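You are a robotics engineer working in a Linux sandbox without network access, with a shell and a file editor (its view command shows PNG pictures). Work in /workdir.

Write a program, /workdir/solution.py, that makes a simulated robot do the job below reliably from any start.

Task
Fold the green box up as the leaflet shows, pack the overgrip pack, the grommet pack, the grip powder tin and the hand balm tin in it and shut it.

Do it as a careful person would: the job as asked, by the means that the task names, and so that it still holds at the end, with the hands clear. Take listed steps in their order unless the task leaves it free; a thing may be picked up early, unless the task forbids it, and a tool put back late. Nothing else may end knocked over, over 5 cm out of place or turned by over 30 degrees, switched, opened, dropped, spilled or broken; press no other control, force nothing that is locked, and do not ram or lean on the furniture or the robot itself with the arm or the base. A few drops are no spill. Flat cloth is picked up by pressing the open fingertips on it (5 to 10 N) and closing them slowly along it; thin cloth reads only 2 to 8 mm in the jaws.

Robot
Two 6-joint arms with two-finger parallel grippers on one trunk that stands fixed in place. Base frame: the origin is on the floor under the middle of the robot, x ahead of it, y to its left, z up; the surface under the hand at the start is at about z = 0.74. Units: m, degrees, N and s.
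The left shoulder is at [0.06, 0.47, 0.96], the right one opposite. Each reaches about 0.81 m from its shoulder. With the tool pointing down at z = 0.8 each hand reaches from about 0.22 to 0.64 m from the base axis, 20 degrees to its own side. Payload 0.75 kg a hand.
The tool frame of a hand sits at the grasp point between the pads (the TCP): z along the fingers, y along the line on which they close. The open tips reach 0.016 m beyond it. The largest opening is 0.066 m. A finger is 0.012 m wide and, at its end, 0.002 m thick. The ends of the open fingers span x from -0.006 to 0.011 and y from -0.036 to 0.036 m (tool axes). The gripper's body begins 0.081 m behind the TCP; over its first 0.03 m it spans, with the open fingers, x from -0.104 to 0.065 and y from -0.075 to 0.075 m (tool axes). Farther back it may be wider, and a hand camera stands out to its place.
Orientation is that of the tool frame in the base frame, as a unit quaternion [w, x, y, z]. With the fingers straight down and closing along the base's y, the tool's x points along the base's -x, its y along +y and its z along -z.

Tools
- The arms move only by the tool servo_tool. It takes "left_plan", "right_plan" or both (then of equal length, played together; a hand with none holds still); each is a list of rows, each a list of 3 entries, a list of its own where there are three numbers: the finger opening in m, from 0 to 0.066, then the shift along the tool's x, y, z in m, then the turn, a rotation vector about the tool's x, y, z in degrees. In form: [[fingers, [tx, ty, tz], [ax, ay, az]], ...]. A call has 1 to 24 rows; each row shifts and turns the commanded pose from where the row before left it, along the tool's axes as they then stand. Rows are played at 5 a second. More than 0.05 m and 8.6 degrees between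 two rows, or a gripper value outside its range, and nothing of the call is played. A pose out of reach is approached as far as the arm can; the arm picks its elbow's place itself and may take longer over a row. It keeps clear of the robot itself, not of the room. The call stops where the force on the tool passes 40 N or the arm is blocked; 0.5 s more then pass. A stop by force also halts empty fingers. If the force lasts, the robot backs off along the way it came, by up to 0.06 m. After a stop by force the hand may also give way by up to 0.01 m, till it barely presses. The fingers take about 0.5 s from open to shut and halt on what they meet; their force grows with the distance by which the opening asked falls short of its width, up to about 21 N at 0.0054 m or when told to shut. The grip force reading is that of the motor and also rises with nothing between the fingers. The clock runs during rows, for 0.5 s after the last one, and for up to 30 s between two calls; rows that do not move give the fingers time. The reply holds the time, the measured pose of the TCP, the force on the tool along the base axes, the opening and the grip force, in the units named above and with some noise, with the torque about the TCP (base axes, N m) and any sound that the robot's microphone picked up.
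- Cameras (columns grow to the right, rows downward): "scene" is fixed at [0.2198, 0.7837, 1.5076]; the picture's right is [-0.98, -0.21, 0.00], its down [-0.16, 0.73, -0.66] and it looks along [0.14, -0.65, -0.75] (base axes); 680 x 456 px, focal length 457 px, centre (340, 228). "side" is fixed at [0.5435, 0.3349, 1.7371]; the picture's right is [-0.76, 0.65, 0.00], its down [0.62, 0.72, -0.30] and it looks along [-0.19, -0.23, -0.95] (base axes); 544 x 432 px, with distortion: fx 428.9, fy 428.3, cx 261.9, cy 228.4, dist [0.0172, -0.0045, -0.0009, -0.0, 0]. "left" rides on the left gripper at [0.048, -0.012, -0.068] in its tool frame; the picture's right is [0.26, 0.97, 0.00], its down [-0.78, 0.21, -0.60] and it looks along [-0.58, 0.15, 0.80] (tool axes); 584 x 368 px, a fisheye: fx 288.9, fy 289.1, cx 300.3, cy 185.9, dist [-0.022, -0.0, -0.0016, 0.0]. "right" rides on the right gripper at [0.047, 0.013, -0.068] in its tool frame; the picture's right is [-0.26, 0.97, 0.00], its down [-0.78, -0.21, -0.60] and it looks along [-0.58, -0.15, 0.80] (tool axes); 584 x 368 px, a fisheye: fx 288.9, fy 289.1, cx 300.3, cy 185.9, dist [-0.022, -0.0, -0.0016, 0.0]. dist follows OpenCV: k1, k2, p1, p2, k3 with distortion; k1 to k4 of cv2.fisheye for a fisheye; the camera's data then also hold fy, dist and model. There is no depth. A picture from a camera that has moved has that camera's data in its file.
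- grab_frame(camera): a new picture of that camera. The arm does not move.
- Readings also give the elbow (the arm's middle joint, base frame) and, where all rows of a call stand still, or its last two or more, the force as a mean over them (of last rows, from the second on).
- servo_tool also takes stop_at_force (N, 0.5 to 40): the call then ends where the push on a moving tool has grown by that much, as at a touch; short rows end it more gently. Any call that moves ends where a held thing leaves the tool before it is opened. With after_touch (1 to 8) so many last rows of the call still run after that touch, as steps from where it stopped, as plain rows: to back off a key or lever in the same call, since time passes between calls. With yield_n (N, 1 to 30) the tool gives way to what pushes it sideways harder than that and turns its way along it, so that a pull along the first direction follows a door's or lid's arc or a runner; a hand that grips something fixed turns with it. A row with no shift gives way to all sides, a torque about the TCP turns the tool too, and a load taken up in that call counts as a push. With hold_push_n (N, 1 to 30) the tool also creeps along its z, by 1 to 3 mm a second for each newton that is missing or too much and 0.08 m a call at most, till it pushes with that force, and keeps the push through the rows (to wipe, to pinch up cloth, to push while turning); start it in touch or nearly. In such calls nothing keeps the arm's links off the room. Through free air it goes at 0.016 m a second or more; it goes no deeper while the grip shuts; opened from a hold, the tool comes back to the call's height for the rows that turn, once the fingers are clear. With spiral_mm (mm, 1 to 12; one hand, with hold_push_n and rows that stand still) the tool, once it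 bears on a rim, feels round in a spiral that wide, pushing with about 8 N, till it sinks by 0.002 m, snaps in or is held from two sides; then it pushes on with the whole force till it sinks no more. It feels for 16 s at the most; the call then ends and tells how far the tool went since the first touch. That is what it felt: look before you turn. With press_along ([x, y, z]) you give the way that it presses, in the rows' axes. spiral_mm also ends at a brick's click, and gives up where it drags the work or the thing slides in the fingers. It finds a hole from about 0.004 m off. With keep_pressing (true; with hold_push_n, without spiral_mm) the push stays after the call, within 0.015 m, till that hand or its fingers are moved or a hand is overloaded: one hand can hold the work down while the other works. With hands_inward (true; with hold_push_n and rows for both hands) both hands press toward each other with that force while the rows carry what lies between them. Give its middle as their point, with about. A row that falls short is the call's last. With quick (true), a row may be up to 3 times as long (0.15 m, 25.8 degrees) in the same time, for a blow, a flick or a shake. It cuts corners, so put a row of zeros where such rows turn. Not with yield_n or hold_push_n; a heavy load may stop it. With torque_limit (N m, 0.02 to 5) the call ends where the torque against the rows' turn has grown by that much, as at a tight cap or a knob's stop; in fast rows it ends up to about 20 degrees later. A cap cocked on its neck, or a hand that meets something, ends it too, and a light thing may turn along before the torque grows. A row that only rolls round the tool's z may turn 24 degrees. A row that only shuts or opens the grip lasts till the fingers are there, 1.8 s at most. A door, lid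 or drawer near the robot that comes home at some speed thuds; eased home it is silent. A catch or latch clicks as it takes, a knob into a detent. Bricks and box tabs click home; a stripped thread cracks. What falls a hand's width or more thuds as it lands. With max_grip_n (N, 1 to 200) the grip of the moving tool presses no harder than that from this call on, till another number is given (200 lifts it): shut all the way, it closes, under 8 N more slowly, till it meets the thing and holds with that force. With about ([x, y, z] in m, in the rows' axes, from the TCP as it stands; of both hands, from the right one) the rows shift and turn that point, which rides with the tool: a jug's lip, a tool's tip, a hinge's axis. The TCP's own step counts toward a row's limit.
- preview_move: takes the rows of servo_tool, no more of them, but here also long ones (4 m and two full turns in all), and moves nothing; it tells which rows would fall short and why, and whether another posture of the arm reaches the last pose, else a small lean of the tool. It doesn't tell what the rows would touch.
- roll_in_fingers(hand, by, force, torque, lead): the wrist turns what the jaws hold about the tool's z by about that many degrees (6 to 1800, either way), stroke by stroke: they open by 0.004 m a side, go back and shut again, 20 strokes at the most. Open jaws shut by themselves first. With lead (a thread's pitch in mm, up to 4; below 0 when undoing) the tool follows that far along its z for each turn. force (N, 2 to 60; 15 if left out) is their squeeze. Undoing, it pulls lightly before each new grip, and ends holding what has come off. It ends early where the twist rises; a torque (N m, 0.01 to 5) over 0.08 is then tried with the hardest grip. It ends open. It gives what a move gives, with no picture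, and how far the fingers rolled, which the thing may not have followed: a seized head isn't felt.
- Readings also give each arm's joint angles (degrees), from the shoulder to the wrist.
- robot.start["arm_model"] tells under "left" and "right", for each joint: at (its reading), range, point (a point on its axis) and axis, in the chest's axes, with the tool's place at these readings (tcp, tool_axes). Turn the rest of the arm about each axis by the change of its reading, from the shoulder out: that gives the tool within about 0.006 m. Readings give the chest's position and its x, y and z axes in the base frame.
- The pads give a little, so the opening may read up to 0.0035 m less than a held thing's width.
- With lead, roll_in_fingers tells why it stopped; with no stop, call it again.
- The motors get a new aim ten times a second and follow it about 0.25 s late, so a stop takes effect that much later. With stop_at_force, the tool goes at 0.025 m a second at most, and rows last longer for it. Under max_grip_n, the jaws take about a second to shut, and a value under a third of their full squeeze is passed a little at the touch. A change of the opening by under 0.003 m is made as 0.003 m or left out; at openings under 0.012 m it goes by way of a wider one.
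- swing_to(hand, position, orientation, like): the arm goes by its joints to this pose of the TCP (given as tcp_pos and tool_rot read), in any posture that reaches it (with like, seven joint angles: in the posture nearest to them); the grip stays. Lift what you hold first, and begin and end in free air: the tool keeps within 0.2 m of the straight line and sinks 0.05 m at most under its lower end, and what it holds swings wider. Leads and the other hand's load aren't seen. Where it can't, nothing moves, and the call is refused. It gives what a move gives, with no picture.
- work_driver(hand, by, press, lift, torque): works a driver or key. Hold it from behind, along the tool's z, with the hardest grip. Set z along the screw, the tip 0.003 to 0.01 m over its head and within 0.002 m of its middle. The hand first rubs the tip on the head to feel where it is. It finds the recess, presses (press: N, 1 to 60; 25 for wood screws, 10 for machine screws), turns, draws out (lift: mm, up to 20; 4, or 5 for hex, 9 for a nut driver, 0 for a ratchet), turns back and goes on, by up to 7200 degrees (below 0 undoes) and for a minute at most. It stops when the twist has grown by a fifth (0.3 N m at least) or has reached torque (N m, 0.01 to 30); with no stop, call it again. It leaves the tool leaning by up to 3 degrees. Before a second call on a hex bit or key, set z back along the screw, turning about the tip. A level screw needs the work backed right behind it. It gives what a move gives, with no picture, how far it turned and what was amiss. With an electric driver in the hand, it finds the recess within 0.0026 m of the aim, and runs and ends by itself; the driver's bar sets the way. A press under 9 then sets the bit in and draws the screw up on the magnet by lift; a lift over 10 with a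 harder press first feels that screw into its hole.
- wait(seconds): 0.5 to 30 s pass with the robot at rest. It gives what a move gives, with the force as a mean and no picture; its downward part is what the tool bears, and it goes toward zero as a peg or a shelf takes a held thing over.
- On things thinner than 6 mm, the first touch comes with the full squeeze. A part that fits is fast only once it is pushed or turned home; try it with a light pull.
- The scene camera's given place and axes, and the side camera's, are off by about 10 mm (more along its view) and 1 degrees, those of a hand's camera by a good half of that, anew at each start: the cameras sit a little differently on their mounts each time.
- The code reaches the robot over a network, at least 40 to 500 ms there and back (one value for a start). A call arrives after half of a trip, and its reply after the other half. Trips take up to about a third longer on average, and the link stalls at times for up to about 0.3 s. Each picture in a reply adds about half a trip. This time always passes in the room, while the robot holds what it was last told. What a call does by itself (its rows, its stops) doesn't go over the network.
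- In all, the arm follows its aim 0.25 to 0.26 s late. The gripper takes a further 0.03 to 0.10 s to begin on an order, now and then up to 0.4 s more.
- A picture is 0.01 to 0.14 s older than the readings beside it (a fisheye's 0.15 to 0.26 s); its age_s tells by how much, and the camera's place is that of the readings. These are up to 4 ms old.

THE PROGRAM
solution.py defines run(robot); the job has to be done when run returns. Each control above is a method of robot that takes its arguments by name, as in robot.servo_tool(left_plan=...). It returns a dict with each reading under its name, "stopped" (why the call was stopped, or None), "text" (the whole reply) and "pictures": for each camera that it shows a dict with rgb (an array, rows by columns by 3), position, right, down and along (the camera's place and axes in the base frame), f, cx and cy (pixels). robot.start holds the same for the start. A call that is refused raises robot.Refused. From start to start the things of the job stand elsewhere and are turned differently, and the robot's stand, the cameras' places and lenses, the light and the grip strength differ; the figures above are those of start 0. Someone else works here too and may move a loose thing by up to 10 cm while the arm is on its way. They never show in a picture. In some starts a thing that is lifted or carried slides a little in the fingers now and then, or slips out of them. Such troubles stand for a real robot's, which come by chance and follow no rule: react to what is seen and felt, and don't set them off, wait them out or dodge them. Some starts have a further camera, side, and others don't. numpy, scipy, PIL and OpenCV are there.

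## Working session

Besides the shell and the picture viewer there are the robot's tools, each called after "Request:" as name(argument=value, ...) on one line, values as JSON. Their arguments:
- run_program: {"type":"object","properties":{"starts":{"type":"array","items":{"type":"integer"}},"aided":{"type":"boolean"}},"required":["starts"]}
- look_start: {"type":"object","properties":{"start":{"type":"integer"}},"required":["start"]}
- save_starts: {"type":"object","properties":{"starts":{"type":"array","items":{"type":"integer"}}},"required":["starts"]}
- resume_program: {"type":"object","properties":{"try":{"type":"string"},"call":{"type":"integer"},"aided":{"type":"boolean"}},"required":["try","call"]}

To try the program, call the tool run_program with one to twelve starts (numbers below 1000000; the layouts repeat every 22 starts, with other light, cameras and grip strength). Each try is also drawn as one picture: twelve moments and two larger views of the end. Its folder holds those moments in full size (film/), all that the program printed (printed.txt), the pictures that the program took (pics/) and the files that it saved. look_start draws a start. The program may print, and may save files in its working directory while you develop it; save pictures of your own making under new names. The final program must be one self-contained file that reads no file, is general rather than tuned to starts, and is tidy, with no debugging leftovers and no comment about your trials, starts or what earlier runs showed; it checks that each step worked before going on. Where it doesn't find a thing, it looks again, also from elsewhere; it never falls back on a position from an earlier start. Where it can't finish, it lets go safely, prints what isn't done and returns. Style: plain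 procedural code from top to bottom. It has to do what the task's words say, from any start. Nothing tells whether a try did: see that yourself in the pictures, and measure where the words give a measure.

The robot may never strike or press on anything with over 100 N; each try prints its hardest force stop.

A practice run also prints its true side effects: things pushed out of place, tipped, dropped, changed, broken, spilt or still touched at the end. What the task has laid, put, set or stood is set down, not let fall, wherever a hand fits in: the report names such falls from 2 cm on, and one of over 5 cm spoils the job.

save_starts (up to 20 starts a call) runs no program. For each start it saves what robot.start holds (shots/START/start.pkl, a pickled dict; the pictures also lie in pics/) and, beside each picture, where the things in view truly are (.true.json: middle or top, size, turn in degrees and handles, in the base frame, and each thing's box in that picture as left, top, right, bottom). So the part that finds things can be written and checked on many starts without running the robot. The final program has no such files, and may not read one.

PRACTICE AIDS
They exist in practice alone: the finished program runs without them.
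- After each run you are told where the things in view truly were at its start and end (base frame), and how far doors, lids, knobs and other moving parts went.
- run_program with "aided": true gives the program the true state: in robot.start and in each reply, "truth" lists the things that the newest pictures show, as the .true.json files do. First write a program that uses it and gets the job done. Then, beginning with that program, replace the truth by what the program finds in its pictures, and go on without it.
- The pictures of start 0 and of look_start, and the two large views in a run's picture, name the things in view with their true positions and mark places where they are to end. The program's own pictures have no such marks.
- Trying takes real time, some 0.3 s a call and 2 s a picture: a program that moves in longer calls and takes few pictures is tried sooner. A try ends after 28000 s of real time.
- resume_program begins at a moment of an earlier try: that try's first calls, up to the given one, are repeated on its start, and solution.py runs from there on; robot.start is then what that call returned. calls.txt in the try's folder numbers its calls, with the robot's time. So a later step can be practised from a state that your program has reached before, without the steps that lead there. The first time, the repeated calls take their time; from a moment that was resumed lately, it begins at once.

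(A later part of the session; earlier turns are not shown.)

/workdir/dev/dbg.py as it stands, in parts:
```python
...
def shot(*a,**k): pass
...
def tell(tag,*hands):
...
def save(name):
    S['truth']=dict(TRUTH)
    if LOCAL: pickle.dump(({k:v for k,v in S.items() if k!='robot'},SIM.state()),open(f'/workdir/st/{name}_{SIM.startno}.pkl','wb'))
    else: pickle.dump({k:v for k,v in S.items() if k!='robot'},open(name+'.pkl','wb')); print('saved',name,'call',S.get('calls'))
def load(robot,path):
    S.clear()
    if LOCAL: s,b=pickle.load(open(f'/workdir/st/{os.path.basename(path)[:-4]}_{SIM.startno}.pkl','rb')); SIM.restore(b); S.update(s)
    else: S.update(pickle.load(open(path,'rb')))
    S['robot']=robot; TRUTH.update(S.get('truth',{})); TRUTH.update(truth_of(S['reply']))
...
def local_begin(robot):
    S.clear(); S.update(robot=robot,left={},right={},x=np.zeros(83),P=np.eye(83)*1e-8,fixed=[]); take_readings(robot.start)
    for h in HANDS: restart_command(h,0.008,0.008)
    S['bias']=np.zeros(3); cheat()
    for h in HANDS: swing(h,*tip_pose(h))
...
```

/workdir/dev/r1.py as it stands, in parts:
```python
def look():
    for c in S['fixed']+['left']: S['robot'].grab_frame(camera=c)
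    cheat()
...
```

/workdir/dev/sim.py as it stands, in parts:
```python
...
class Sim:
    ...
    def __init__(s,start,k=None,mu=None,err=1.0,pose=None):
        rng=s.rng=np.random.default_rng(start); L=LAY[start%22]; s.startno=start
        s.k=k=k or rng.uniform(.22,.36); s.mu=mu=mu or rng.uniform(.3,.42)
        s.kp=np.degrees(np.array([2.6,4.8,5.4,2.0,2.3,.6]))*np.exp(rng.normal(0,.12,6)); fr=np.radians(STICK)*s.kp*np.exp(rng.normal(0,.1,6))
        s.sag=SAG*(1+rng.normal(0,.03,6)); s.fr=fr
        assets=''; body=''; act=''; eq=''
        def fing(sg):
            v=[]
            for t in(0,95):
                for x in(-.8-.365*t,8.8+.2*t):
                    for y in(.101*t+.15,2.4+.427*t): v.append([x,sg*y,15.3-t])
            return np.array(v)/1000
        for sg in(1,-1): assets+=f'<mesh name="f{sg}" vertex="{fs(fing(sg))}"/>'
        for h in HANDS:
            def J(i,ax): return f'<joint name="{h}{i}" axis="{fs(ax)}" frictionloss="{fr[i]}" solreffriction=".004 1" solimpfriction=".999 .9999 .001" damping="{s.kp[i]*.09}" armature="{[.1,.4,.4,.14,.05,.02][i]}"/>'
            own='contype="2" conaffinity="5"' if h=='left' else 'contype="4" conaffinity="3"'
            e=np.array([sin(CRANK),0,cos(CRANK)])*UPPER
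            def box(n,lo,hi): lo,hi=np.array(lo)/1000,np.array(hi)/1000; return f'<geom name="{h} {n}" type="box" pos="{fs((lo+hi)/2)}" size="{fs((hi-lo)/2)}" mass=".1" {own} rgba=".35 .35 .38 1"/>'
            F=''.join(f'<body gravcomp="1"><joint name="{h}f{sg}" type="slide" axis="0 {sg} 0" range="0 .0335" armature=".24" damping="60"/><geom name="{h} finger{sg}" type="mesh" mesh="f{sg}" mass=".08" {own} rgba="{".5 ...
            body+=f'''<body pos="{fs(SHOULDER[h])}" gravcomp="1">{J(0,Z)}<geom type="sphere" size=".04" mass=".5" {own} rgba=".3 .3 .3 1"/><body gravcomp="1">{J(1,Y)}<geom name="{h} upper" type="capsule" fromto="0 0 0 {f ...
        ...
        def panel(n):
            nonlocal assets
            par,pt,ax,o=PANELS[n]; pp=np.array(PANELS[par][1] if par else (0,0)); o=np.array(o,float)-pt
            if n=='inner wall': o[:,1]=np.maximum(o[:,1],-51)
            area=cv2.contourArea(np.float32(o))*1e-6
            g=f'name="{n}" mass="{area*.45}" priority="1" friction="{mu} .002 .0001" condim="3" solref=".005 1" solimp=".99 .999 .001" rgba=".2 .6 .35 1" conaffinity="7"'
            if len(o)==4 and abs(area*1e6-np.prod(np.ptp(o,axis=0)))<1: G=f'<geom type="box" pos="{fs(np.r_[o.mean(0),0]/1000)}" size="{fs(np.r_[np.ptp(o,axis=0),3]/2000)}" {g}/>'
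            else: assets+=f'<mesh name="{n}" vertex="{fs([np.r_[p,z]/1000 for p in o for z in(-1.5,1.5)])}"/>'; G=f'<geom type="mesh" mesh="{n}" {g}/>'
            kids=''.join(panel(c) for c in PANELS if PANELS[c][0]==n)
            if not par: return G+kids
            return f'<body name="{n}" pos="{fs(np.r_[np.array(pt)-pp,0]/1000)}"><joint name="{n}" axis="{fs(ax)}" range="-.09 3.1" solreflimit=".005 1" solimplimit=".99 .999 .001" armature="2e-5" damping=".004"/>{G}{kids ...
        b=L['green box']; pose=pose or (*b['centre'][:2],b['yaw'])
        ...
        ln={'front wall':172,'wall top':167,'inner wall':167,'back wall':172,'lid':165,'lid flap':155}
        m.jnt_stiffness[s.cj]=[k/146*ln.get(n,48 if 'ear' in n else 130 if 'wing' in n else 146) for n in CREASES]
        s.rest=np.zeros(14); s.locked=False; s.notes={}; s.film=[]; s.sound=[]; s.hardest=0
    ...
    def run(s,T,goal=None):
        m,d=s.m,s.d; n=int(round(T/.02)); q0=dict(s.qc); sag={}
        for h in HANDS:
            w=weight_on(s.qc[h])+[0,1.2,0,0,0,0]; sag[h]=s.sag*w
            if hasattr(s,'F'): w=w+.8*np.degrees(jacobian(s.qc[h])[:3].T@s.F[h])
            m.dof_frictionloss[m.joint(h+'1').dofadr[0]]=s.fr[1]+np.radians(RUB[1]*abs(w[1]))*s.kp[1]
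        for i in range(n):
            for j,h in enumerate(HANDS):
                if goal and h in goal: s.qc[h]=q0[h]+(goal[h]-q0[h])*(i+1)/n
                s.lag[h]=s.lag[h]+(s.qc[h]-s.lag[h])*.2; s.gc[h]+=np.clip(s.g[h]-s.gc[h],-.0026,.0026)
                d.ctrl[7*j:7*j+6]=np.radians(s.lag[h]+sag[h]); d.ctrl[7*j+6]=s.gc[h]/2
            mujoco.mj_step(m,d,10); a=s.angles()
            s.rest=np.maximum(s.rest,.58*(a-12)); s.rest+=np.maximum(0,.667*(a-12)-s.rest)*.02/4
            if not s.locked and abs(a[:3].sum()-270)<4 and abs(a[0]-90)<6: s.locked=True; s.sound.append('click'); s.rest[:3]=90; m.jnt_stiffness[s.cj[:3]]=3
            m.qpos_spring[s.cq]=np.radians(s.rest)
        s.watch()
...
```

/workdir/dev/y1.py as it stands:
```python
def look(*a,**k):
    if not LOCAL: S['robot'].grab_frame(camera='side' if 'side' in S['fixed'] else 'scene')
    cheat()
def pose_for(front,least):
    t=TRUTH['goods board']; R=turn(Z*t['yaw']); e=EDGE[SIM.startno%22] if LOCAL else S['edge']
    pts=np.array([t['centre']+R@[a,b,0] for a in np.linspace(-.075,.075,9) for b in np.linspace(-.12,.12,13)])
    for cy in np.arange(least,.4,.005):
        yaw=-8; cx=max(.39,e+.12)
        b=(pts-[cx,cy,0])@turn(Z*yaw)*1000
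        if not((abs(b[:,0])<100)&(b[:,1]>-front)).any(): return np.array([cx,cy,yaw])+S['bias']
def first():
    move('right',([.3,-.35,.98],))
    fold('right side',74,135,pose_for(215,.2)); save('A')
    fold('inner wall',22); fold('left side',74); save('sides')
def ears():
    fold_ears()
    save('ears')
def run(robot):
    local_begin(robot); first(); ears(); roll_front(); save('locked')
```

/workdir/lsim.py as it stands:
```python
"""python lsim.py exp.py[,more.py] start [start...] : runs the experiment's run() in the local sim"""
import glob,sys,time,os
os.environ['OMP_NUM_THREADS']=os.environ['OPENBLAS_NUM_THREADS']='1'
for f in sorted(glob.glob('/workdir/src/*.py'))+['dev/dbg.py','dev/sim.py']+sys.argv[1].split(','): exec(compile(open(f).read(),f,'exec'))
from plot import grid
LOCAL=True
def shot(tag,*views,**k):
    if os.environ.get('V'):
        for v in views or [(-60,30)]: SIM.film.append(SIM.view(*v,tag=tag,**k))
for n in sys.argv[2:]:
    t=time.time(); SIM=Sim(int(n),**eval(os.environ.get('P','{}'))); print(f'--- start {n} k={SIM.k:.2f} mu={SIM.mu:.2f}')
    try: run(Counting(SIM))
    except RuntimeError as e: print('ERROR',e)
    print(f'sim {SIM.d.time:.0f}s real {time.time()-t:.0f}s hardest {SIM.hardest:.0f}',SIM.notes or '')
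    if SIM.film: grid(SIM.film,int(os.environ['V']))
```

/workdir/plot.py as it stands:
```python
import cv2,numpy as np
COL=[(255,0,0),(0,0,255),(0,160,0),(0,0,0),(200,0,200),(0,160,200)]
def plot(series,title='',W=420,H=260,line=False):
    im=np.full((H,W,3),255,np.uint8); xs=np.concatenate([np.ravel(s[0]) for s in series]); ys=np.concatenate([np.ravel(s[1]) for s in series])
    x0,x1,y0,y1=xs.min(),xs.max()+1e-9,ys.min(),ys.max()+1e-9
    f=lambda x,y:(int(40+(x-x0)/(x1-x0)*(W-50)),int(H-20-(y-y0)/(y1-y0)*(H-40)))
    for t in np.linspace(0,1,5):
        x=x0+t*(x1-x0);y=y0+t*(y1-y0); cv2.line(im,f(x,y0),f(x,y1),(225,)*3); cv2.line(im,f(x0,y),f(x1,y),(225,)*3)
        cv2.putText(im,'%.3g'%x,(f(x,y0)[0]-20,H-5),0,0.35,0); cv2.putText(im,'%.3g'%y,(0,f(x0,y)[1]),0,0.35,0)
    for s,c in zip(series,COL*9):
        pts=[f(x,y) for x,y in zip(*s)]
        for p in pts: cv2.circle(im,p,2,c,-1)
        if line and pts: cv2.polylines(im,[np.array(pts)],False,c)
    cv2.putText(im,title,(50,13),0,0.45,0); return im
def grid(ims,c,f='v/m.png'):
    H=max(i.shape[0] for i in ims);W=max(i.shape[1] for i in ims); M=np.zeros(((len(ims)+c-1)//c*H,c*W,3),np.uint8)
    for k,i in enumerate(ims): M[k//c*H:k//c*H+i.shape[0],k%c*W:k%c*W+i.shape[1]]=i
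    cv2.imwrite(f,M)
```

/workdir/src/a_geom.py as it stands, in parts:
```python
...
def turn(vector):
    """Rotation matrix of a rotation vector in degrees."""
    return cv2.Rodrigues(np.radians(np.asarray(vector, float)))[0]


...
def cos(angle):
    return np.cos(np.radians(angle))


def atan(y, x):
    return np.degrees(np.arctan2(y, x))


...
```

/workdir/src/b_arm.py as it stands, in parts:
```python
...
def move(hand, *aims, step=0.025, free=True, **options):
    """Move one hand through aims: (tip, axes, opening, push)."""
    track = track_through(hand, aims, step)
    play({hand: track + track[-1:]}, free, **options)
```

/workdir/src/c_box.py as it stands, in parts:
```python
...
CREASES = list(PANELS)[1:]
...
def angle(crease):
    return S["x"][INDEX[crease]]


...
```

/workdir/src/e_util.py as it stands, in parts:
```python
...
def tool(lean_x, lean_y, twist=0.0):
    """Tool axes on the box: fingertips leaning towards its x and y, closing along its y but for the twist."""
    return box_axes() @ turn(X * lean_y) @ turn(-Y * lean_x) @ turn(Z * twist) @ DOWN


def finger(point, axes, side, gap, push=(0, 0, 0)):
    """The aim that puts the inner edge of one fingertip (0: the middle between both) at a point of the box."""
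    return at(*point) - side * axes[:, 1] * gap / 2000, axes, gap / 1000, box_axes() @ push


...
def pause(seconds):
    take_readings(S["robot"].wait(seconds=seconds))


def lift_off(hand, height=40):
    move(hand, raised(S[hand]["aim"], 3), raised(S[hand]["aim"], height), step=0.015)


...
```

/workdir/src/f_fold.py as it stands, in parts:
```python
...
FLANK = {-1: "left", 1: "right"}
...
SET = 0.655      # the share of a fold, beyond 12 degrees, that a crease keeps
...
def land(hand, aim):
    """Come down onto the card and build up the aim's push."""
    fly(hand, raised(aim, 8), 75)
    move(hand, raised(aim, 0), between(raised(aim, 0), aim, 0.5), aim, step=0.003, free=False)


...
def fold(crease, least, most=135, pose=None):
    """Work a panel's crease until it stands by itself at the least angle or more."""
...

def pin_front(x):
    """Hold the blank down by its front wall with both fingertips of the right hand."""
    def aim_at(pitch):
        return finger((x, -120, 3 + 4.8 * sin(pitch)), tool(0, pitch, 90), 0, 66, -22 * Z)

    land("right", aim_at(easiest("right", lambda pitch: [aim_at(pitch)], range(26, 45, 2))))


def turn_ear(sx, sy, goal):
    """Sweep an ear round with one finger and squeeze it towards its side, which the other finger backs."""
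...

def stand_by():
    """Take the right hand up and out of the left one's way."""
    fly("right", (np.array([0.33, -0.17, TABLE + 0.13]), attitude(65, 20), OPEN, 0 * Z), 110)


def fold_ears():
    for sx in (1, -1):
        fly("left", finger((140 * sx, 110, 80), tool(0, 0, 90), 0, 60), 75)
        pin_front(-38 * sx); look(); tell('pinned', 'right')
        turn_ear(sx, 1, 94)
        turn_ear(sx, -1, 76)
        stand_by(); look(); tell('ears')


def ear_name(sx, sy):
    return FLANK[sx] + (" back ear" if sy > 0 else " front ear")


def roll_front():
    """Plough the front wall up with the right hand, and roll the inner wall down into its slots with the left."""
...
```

```bash
cd /workdir
python - <<'E'
s=open('/workdir/dev/sim.py').read()
s=s.replace("rng.uniform(.22,.36)","rng.uniform(.125,.195)")
s=s.replace("m.jnt_stiffness[s.cj]=[k/146*ln.get(n,48 if 'ear' in n else 130 if 'wing' in n else 146) for n in CREASES]","s.M=np.array([k/146*ln.get(n,48 if 'ear' in n else 130 if 'wing' in n else 146) for n in CREASES])*rng.uniform(.95,1.05,14); s.top=np.full(14,12.); m.jnt_stiffness[s.cj]=s.M/.21")
s=s.replace('''            if not s.locked and''','''            s.top=np.maximum(s.top,a); m.jnt_stiffness[s.cj[3*s.locked:]]=(s.M*(1+s.top/600)/np.radians(s.top-.58*(s.top-12)))[3*s.locked:]
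            if not s.locked and''').replace('range="-.09 3.1"','range="-.3 3.1"')
open('/workdir/dev/sim.py','w').write(s)
s=open('/workdir/src/f_fold.py').read()
i=s.index('def pin_front'); j=s.index('def stand_by')
s=s[:i]+'''def turn_ear(sx, sy, most):
    """Pin the wall beside an ear with one finger, and sweep the ear in with the other like a pair of compasses."""
    side, rest = angle(FLANK[sx] + " side"), angle(ear_name(sx, sy))
    pin = np.array([26.5 + 53 * cos(min(side, 82)), 119])

    def aim_at(to, force=20):
        way = (to - pin) * [sx, sy]
        axes = tool(0, 0, atan(way[0] * sy, -way[1] * sy)) @ turn(X * 2 * sy)
        return finger((*pin * [sx, sy], 3), axes, sy, min(66, np.linalg.norm(way)), -force * Z)

    def pusher(a, spare=0):
        """Where the sweeping fingertip's inner edge is when the ear stands at an angle."""
        way, normal = np.array([-sin(a), cos(a)]), np.array([cos(a), sin(a)])
        r, off = np.interp(a, (0, 40, 155), (45, 34, 33)), np.interp(a, (0, 20, 50, 80, 110, 155), (1.5, 3, 17, 27, 21, 27))
        return np.array([87.5, 73.3]) + r * way + (off + spare) * normal

    land("left", aim_at(pusher(rest, 14 if rest < 30 else 4)))
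    for aa in np.array_split(np.linspace(rest, most, 16), 4):
        move("left", *[aim_at(pusher(a)) for a in aa], step=0.006, free=False)
        tell(f'ear {aa[-1]:.0f}', 'left'); shot('ear', (-60, 40, .45))
    pause(4)
    move("left", *[aim_at(pusher(a), 10) for a in np.linspace(most, SET * (most - 12), 4)], step=0.01, free=False)
    lift_off("left", 70)
    look(); tell('rest')


'''+s[j:]
i=s.index('def fold_ears'); j=s.index('def ear_name')
s=s[:i]+'''def fold_ears():
    for sx, sy in ((-1, 1), (1, -1), (-1, -1), (1, 1)):
        turn_ear(sx, sy, 112)


'''+s[j:]
open('/workdir/src/f_fold.py','w').write(s)
import numpy as np
sin=lambda a:np.sin(np.radians(a));cos=lambda a:np.cos(np.radians(a))
for a in range(0,160,15):
    way, normal = np.array([-sin(a), cos(a)]), np.array([cos(a), sin(a)])
    r, off = np.interp(a, (0, 40, 155), (45, 34, 33)), np.interp(a, (0, 20, 50, 80, 110, 155), (1.5, 3, 17, 27, 21, 27))
    w=np.array([87.5, 73.3]) + r * way + off * normal-[36,119]; print(a,w.round(),np.hypot(*w).round(),np.degrees(np.arctan2(w[0],-w[1])).round())
E
```

```text
0 [53. -1.] 53.0 89.0
15 [43. -6.] 44.0 83.0
30 [ 40. -10.] 41.0 76.0
45 [ 38. -11.] 40.0 73.0
60 [ 32. -11.] 34.0 71.0
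75 [ 26. -13.] 28.0 64.0
90 [ 18. -21.] 27.0 41.0
105 [ 14. -33.] 36.0 22.0
120 [ 11. -43.] 45.0 15.0
135 [ 11. -52.] 53.0 12.0
150 [ 12. -61.] 62.0 11.0
```

```bash
cd /workdir && python - <<'E'
import numpy as np
sin=lambda a:np.sin(np.radians(a));cos=lambda a:np.cos(np.radians(a))
for psi,g in((90,66),(90,52),(90,40),(90,30),(80,26),(70,25),(60,25),(50,25),(40,26),(30,30),(22,38),(16,48),(13,56),(11,62),(11,66),(13,66)):
    u=np.array([sin(psi),-cos(psi)]); v=np.array([cos(psi),sin(psi)]); out=[]
    for sg in(1,-1):
      best=(-99,0,0)
      for s in(3,25,40,49):
        for x in(-4.8-.365*s,4.8+.2*s):
          for y in(.1*s,2.4+.427*s):
            p=np.array([36,119])+u*(g+y)+sg*v*x-[86.5,73.3]; r=np.hypot(*p); e=np.degrees(np.arctan2(-p[0],p[1])+1.5/r)
            if r<(60 if s<41 else 42): best=max(best,(round(e),round(r),s))
      out.append(best)
    print(psi,g,out)
E
```

```text
90 66 [(-16, 58, 25), (-15, 54, 3)]
90 52 [(0, 51, 3), (0, 52, 3)]
90 40 [(17, 33, 25), (16, 42, 3)]
90 30 [(37, 28, 49), (29, 45, 3)]
80 26 [(56, 30, 49), (44, 34, 49)]
70 25 [(67, 33, 49), (54, 35, 49)]
60 25 [(89, 20, 49), (66, 18, 49)]
50 25 [(99, 28, 49), (85, 23, 49)]
40 26 [(103, 37, 49), (96, 30, 49)]
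30 30 [(101, 43, 40), (104, 37, 49)]
22 38 [(118, 15, 49), (125, 7, 49)]
16 48 [(142, 25, 49), (156, 19, 49)]
13 56 [(149, 34, 49), (161, 29, 49)]
11 62 [(153, 40, 49), (163, 36, 49)]
11 66 [(151, 42, 40), (166, 39, 49)]
13 66 [(159, 41, 49), (169, 37, 49)]
```

```bash
cd /workdir && python - <<'E'
s=open('/workdir/src/f_fold.py').read()
i=s.index('def turn_ear'); j=s.index('def stand_by')
s=s[:i]+'''# A finger's sweep round an ear: the ear's angle, the hand's twist and its opening.
SWEEP = np.array([(-16, 90, 66), (33, 90, 30), (60, 70, 25), (95, 45, 25), (108, 22, 32), (128, 10, 46), (150, 9, 60), (165, 13, 66)]).T


def turn_ear(sx, sy, most):
    """Pin the wall beside an ear with one finger, and sweep the ear in with the other like a pair of compasses."""
    rest = angle(ear_name(sx, sy))
    pin = (max(36, 27 + 53 * cos(angle(FLANK[sx] + " side"))) * sx, 119 * sy, 3.3)

    def aim_at(a, force=20):
        axes = tool(0, 0, np.interp(a, SWEEP[0], SWEEP[1]) * sx * sy) @ turn(X * 2 * sy) @ turn(Y * -4)
        return finger(pin, axes, sy, np.interp(a, SWEEP[0], SWEEP[2]), -force * Z)

    land("left", aim_at(rest - 22))
    for aa in np.array_split(np.linspace(rest - 10, most, 20), 4):
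        move("left", *[aim_at(a) for a in aa], step=0.006, free=False)
        tell(f'ear {aa[-1]:.0f}', 'left'); shot('ear', (-60, 40, .45))
    pause(4)
    move("left", *[aim_at(a, 10) for a in np.linspace(most, SET * (most - 12), 5)], step=0.01, free=False)
    lift_off("left", 70)
    look(); tell('rest')


'''+s[j:]
s=s.replace("turn_ear(sx, sy, 112)","turn_ear(sx, sy, 108)")
open('/workdir/src/f_fold.py','w').write(s)
E
cat > dev/y2.py <<'E'
def run(robot):
    local_begin(robot); first(); ears(); roll_front(); stand_by(); save('locked'); turn_ear(1,1,155); turn_ear(-1,1,155)
    fold('right lid wing',78,140); fold('left lid wing',78,140); save('wings'); fold('lid flap',70,130); save('flap')
E
python lsim.py dev/y1.py,dev/y2.py 0 | grep -v "^\[[0-9]*\] (" | cut -c1-150
```

```text
--- start 0 k=0.17 mu=0.33
[23] rocked: RS=13 x=348 y=235 yaw=-27 |l miss -0,1,-1 g53/8 |floor/L-1:23  
[28] rest:   
[42] rocked: RS=51 x=343 y=238 |l miss 1,0,-0 g55/1 |L1/RS:8 floor/L-1:18  
[47] rest: RS=25  
[60] upright: RS=103 x=339 y=240 |l miss 2,-1,-0 g10/2 |L1/RS:4 floor/L-1:16  
[72] bent: RS=131 RFE=-2 RBE=-2 x=347 y=237 |l miss 0,0,0 g3/19 |L1/RS:23 L-1/RS:17 floor/RFE:10 floor/RBE:10 F/RFE:5 B/RBE:6  
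[80] rest: RS=77 RFE=-0 RBE=-0 x=387 y=202 yaw=-9  
[95] rocked: T=6 |l miss -1,-2,-1 g53/9 |F/L1:24  
[100] rest: y=203  
[113] rocked: T=41 I=11 |l miss -3,-5,-0 g55/0 |F/L1:19 I/L-1:10  
[118] rest: T=18 I=-0  
[130] rocked: T=61 I=11 |l miss -0,-0,-1 g51/6 |F/L1:25 I/L-1:4  
[135] rest: T=31 I=-0  
[150] rocked: x=390 |l miss -2,-1,-1 g52/10 |floor/L1:27  
[155] rest:   
[168] rocked: LS=49 |l miss -3,0,0 g55/0 |floor/L1:24 L-1/LS:12  
[173] rest: LS=23  
[185] rocked: LS=79 |l miss 0,1,-1 g50/8 |floor/L1:27 L-1/LS:4  
[190] rest: LS=42  
[202] upright: LS=108 y=202 |l miss -3,0,-0 g11/0 |floor/L1:24 L-1/LS:8  
[214] bent: LS=136 LFE=-5 LBE=-5 y=200 |l miss -0,-1,0 g5/19 |L1/LS:17 L-1/LS:23 floor/LFE:38 floor/LBE:41 F/LFE:13 B/LBE:15  
[220] rest: LS=81 LFE=-0 LBE=-0 yaw=-8  
[227] ear 15: LS=88 LBE=11 x=392 |l miss -2,1,-0 g43/3 |B/L1:30 LBE/L-1:1  
[229] ear 46: B=-5 Lid=4 LS=99 LBE=32 |l miss -2,1,0 g27/0 |B/L1:36 LBE/L-1:8 B/LBE:6  
[231] STOP: F=1 B=-6 Lid=5 LS=101 LBE=35 x=393 tilt=2 force 
ERROR force
sim 231s real 32s hardest 41 
```

```bash
cd /workdir && python - <<'E'
import numpy as np
sin=lambda a:np.sin(np.radians(a));cos=lambda a:np.cos(np.radians(a))
for psi,g,L in((90,66,18),(90,40,18),(90,25,18),(85,15,18),(70,15,18),(55,16,15),(40,22,10),(30,28,5),(22,32,0),(10,46,0),(9,60,0),(13,66,0)):
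    u=np.array([sin(psi),-cos(psi)]); v=np.array([cos(psi),sin(psi)]); out=[]
    for ss in((3,),(25,40,49)):
      best=(-99,0,0)
      for s in ss:
        for x in(-4.8-np.tan(np.radians(15.7-L))*s,4.8+np.tan(np.radians(15.7+L))*s):
          for y in(.1*s,2.4+.427*s):
            p=np.array([36,119])+u*(g+y-.035*s)+v*x-[86.5,73.3]; r=np.hypot(*p); e=np.degrees(np.arctan2(-p[0],p[1])+1.5/r)
            if r<(60 if s<41 else 42): best=max(best,(round(e),round(r),s))
      out.append(best)
    print(psi,g,out)
E
```

```text
90 66 [(-15, 55, 3), (-20, 45, 25)]
90 40 [(16, 42, 3), (14, 43, 25)]
90 25 [(33, 48, 3), (31, 48, 25)]
85 15 [(44, 53, 3), (42, 53, 25)]
70 15 [(48, 52, 3), (46, 51, 25)]
55 16 [(53, 52, 3), (53, 50, 25)]
40 22 [(61, 44, 3), (81, 31, 49)]
30 28 [(70, 42, 3), (99, 38, 49)]
22 32 [(78, 44, 3), (100, 47, 40)]
10 46 [(97, 48, 3), (134, 27, 49)]
9 60 [(117, 39, 3), (151, 37, 49)]
13 66 [(128, 36, 3), (163, 38, 49)]
```

```bash
cd /workdir && python - <<'E'
s=open('/workdir/src/f_fold.py').read()
i=s.index("# A finger's sweep"); j=s.index('def turn_ear')
s=s[:i]+'''# A finger's sweep round an ear: the ear's angle, and the hand's twist, opening and lean.
SWEEP = np.array([(-15, 90, 66, 18), (33, 90, 25, 18), (50, 65, 16, 18), (62, 45, 20, 14), (95, 30, 28, 5),
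                  (108, 20, 33, 0), (132, 10, 46, 0), (151, 9, 60, 0), (163, 13, 66, 0)]).T


'''+s[j:]
s=s.replace('''        axes = tool(0, 0, np.interp(a, SWEEP[0], SWEEP[1]) * sx * sy) @ turn(X * 2 * sy) @ turn(Y * -4)
        return finger(pin, axes, sy, np.interp(a, SWEEP[0], SWEEP[2]), -force * Z)''','''        twist, gap, lean = (np.interp(a, SWEEP[0], row) for row in SWEEP[1:])
        axes = tool(0, 0, twist * sx * sy) @ turn(X * 2 * sy) @ turn(Y * (lean * sx - 4))
        return finger(pin, axes, sy, gap, -force * Z)''').replace("119 * sy, 3.3)","119 * sy, 4)").replace("aim_at(a, force=20)","aim_at(a, force=16)")
open('/workdir/src/f_fold.py','w').write(s)
E
cat > dev/y3.py <<'E'
def run(robot):
    load(robot,'sides.pkl'); ears(); roll_front(); stand_by(); save('locked'); turn_ear(1,1,155); turn_ear(-1,1,155)
    fold('right lid wing',78,140); fold('left lid wing',78,140); save('wings'); fold('lid flap',70,130); save('flap')
E
python lsim.py dev/y1.py,dev/y3.py 0 | grep -v "^\[[0-9]*\] (" | sed 's/|l miss [^ ]*//' | cut -c1-150
```

```text
--- start 0 k=0.17 mu=0.33
[227] ear 15: T=31 LS=87 RS=77 LBE=13 x=392 y=201 yaw=-8  g40/3 |B/L1:30 LBE/L-1:1  
[230] ear 46: LBE=43  g18/2 |B/L1:23 LBE/L-1:1  
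[232] ear 77: LS=91 LBE=78  g25/0 |B/L1:18 LBE/L-1:3 B/LBE:1  
[234] ear 108: LS=89 LBE=98  g34/0 |B/L1:15 LBE/L-1:2  
[243] rest: LS=81 LBE=55 y=194  
[252] ear 15: RS=92 x=387  g40/0 |L1/RFE:2 F/L-1:16 RFE/T:2  
[254] ear 46: RS=88 RFE=1 x=356 yaw=-2  g20/6 |L1/RFE:10 F/L-1:19 RFE/T:6  
[257] ear 77: RS=91 x=332 y=177 yaw=7  g25/2 |L1/RFE:5 F/L-1:16 RFE/T:2  
[259] ear 108: RS=100 RFE=-2 x=324 y=170 yaw=12  g35/3 |L1/RFE:7 F/L-1:15 L-1/RFE:1  
[267] rest: RS=77 RFE=-0 x=312 y=167  
[278] ear 15: LS=92 LFE=1 x=314  g42/7 |L1/LFE:11 F/L-1:25 LFE/T:7  
[281] ear 46: x=349 y=161 yaw=5  g20/6 |L1/LFE:10 F/L-1:20 LFE/T:6  
[283] ear 77: x=370 y=152 yaw=-2  g26/3 |L1/LFE:6 F/L-1:16 LFE/T:2  
[285] ear 108: B=-4 Lid=3 LS=94 LFE=-1 x=385 y=144 yaw=-8  g34/2 |L1/LS:4 L1/LFE:2 F/L-1:15 B/LBE:4  
[294] rest: B=0 Lid=0 LS=81 LFE=-0 x=395 y=141 yaw=-10  
[302] ear 15: RS=84 RBE=10  g40/2 |B/L1:16 L-1/RBE:1  
[305] ear 46: RBE=40 x=392  g19/0 |B/L1:18 L-1/RBE:1  
[307] ear 77: B=-4 Lid=3 RS=94 RBE=52 x=390  g24/2 |B/L1:2 L1/Lid:12 B/L-1:1 L-1/RBE:9 B/RBE:5  
[309] ear 108: B=-1 Lid=1 RS=93 RBE=49 x=360 y=135 yaw=-17  g33/2 |L1/Lid:11 L-1/RBE:7 B/RBE:4 !!{'board/inner wall': (0.2)}  
[318] rest: B=0 RS=77 RBE=26 x=342 yaw=-20 !!{'board/inner wall': (0.4)}  
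[350] both:   g56/0 | !!{'board/inner wall': (0.5)}  
[363] rolled:  !!{'board/inner wall': (0.2)}  
[376] ear 45: RS=82 RBE=43  g19/1 |B/L1:19 L-1/RBE:1 !!{'board/inner wall': (0.4)}  
[378] ear 82: RS=91 RBE=86  g25/1 |B/L1:18 L-1/RBE:3 !!{'board/inner wall': (0.6)}  
[380] ear 118: RS=83 RBE=108  g39/0 |B/L1:22 L-1/RBE:2 !!{'board/inner wall': (0.5)}  
[382] ear 155: RS=68 RBE=133  g62/1 |B/L1:24 L-1/RBE:2 !!{'board/inner wall': (0.6)}  
[391] rest: RS=77 RBE=78 x=344 y=132 !!{'board/inner wall': (0.8)}  
[402] ear 68: LS=87 LBE=77  g21/0 |B/L1:11 LBE/L-1:1 !!{'board/inner wall': (0.4)}  
[404] ear 97: LS=89 LBE=94  g28/1 |board/I:1 B/L1:15 LBE/L-1:1 !!{'board/inner wall': (0.7)}  
[406] ear 126: T=32 LS=85 LBE=117  g43/0 |board/I:1 B/L1:17 LBE/L-1:3 !!{'board/inner wall': (1.4)}  
[408] ear 155: LS=74 LBE=133 x=343  g62/1 |board/I:1 B/L1:14 LBE/L-1:2 !!{'board/inner wall': (1.3)}  
[417] rest: T=31 LS=81 LBE=78 x=338 y=130 yaw=-18 !!{'board/inner wall': (0.9)}  
[428] rocked: x=335  g47/9 |L-1/Lid:23 !!{'board/inner wall': (0.3)}  
[433] rest:  !!{'board/inner wall': (0.3)}  
[444] rocked: RW=5  g47/8 |L-1/Lid:25 !!{'board/inner wall': (0.3)}  
[449] rest: x=334 !!{'board/inner wall': (0.3)}  
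[460] rocked: x=332 yaw=-17  g47/8 |L-1/Lid:23 !!{'board/inner wall': (0.3)}  
[466] rest:  !!{'board/inner wall': (0.3)}  
[477] rocked: RW=14 x=331  g47/8 |L-1/Lid:22 !!{'board/inner wall': (0.5)}  
[482] rest:  !!{'board/inner wall': (0.3)}  
[493] rocked: RW=53  g47/2 |L1/RW:7 L-1/Lid:17 !!{'board/inner wall': (1.0)}  
[498] rest: RW=26 x=330 !!{'board/inner wall': (0.3)}  
[511] upright: RW=104 x=328  g10/2 |L1/RW:4 L-1/Lid:16 !!{'board/inner wall': (0.3)}  
[522] bent: RW=129 x=331 y=133  g3/19 |L1/RW:22 L-1/RW:17 !!{'board/inner wall': (0.8)}  
[527] rest: F=-0 RW=76 y=136 yaw=-15  
[538] bent: LW=1 RW=122 x=329 y=141 tilt=2  g3/19 |L1/RW:13 L-1/RW:13 !!{'board/inner wall': (0.1)}  
[542] rest: LW=0 RW=76 x=336 y=143 yaw=-14 tilt=0  
[553] bent: RW=121 x=331 y=150 tilt=2  g2/19 |L1/RW:22 L-1/RW:22  
[558] rest: RW=76 x=338 y=152 tilt=0  
[569] bent: LW=1 RW=122 x=333 y=159 tilt=2  g3/19 |L1/RW:22 L-1/RW:21  
[573] rest: LW=0 RW=76 x=342 yaw=-11 tilt=0  
ERROR the right lid wing does not come up
sim 573s real 48s hardest 36 
```

```bash
cd /workdir && ls && wc -l src/* dev/*
```

```text
dev
last
layouts.pkl
lsim.py
mk
mont.py
off.py
out
pics
plot.py
poses1.pkl
runs
shots
solution.py
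src
st
start0
summ.py
t1.py
t10.py
t11.py
t12.py
t13.py
t14.py
t15.py
t16.py
t17.py
t18.py
t2.py
t3.py
t4.py
t5.py
t6.py
t7.py
t8.py
t9.py
v
   85 src/a_geom.py
  206 src/b_arm.py
   81 src/c_box.py
  193 src/d_see.py
   66 src/e_util.py
  181 src/f_fold.py
   40 dev/base.py
   34 dev/cam.py
   54 dev/dbg.py
   46 dev/e2.py
   39 dev/e3.py
   24 dev/outline.py
    6 dev/r1.py
   23 dev/r2.py
   23 dev/r3.py
  146 dev/sim.py
    8 dev/t.py
   16 dev/x1.py
   14 dev/x2.py
   23 dev/x3.py
   21 dev/x_prim.py
    9 dev/y0.py
   19 dev/y1.py
    3 dev/y2.py
    3 dev/y3.py
 1363 total
```

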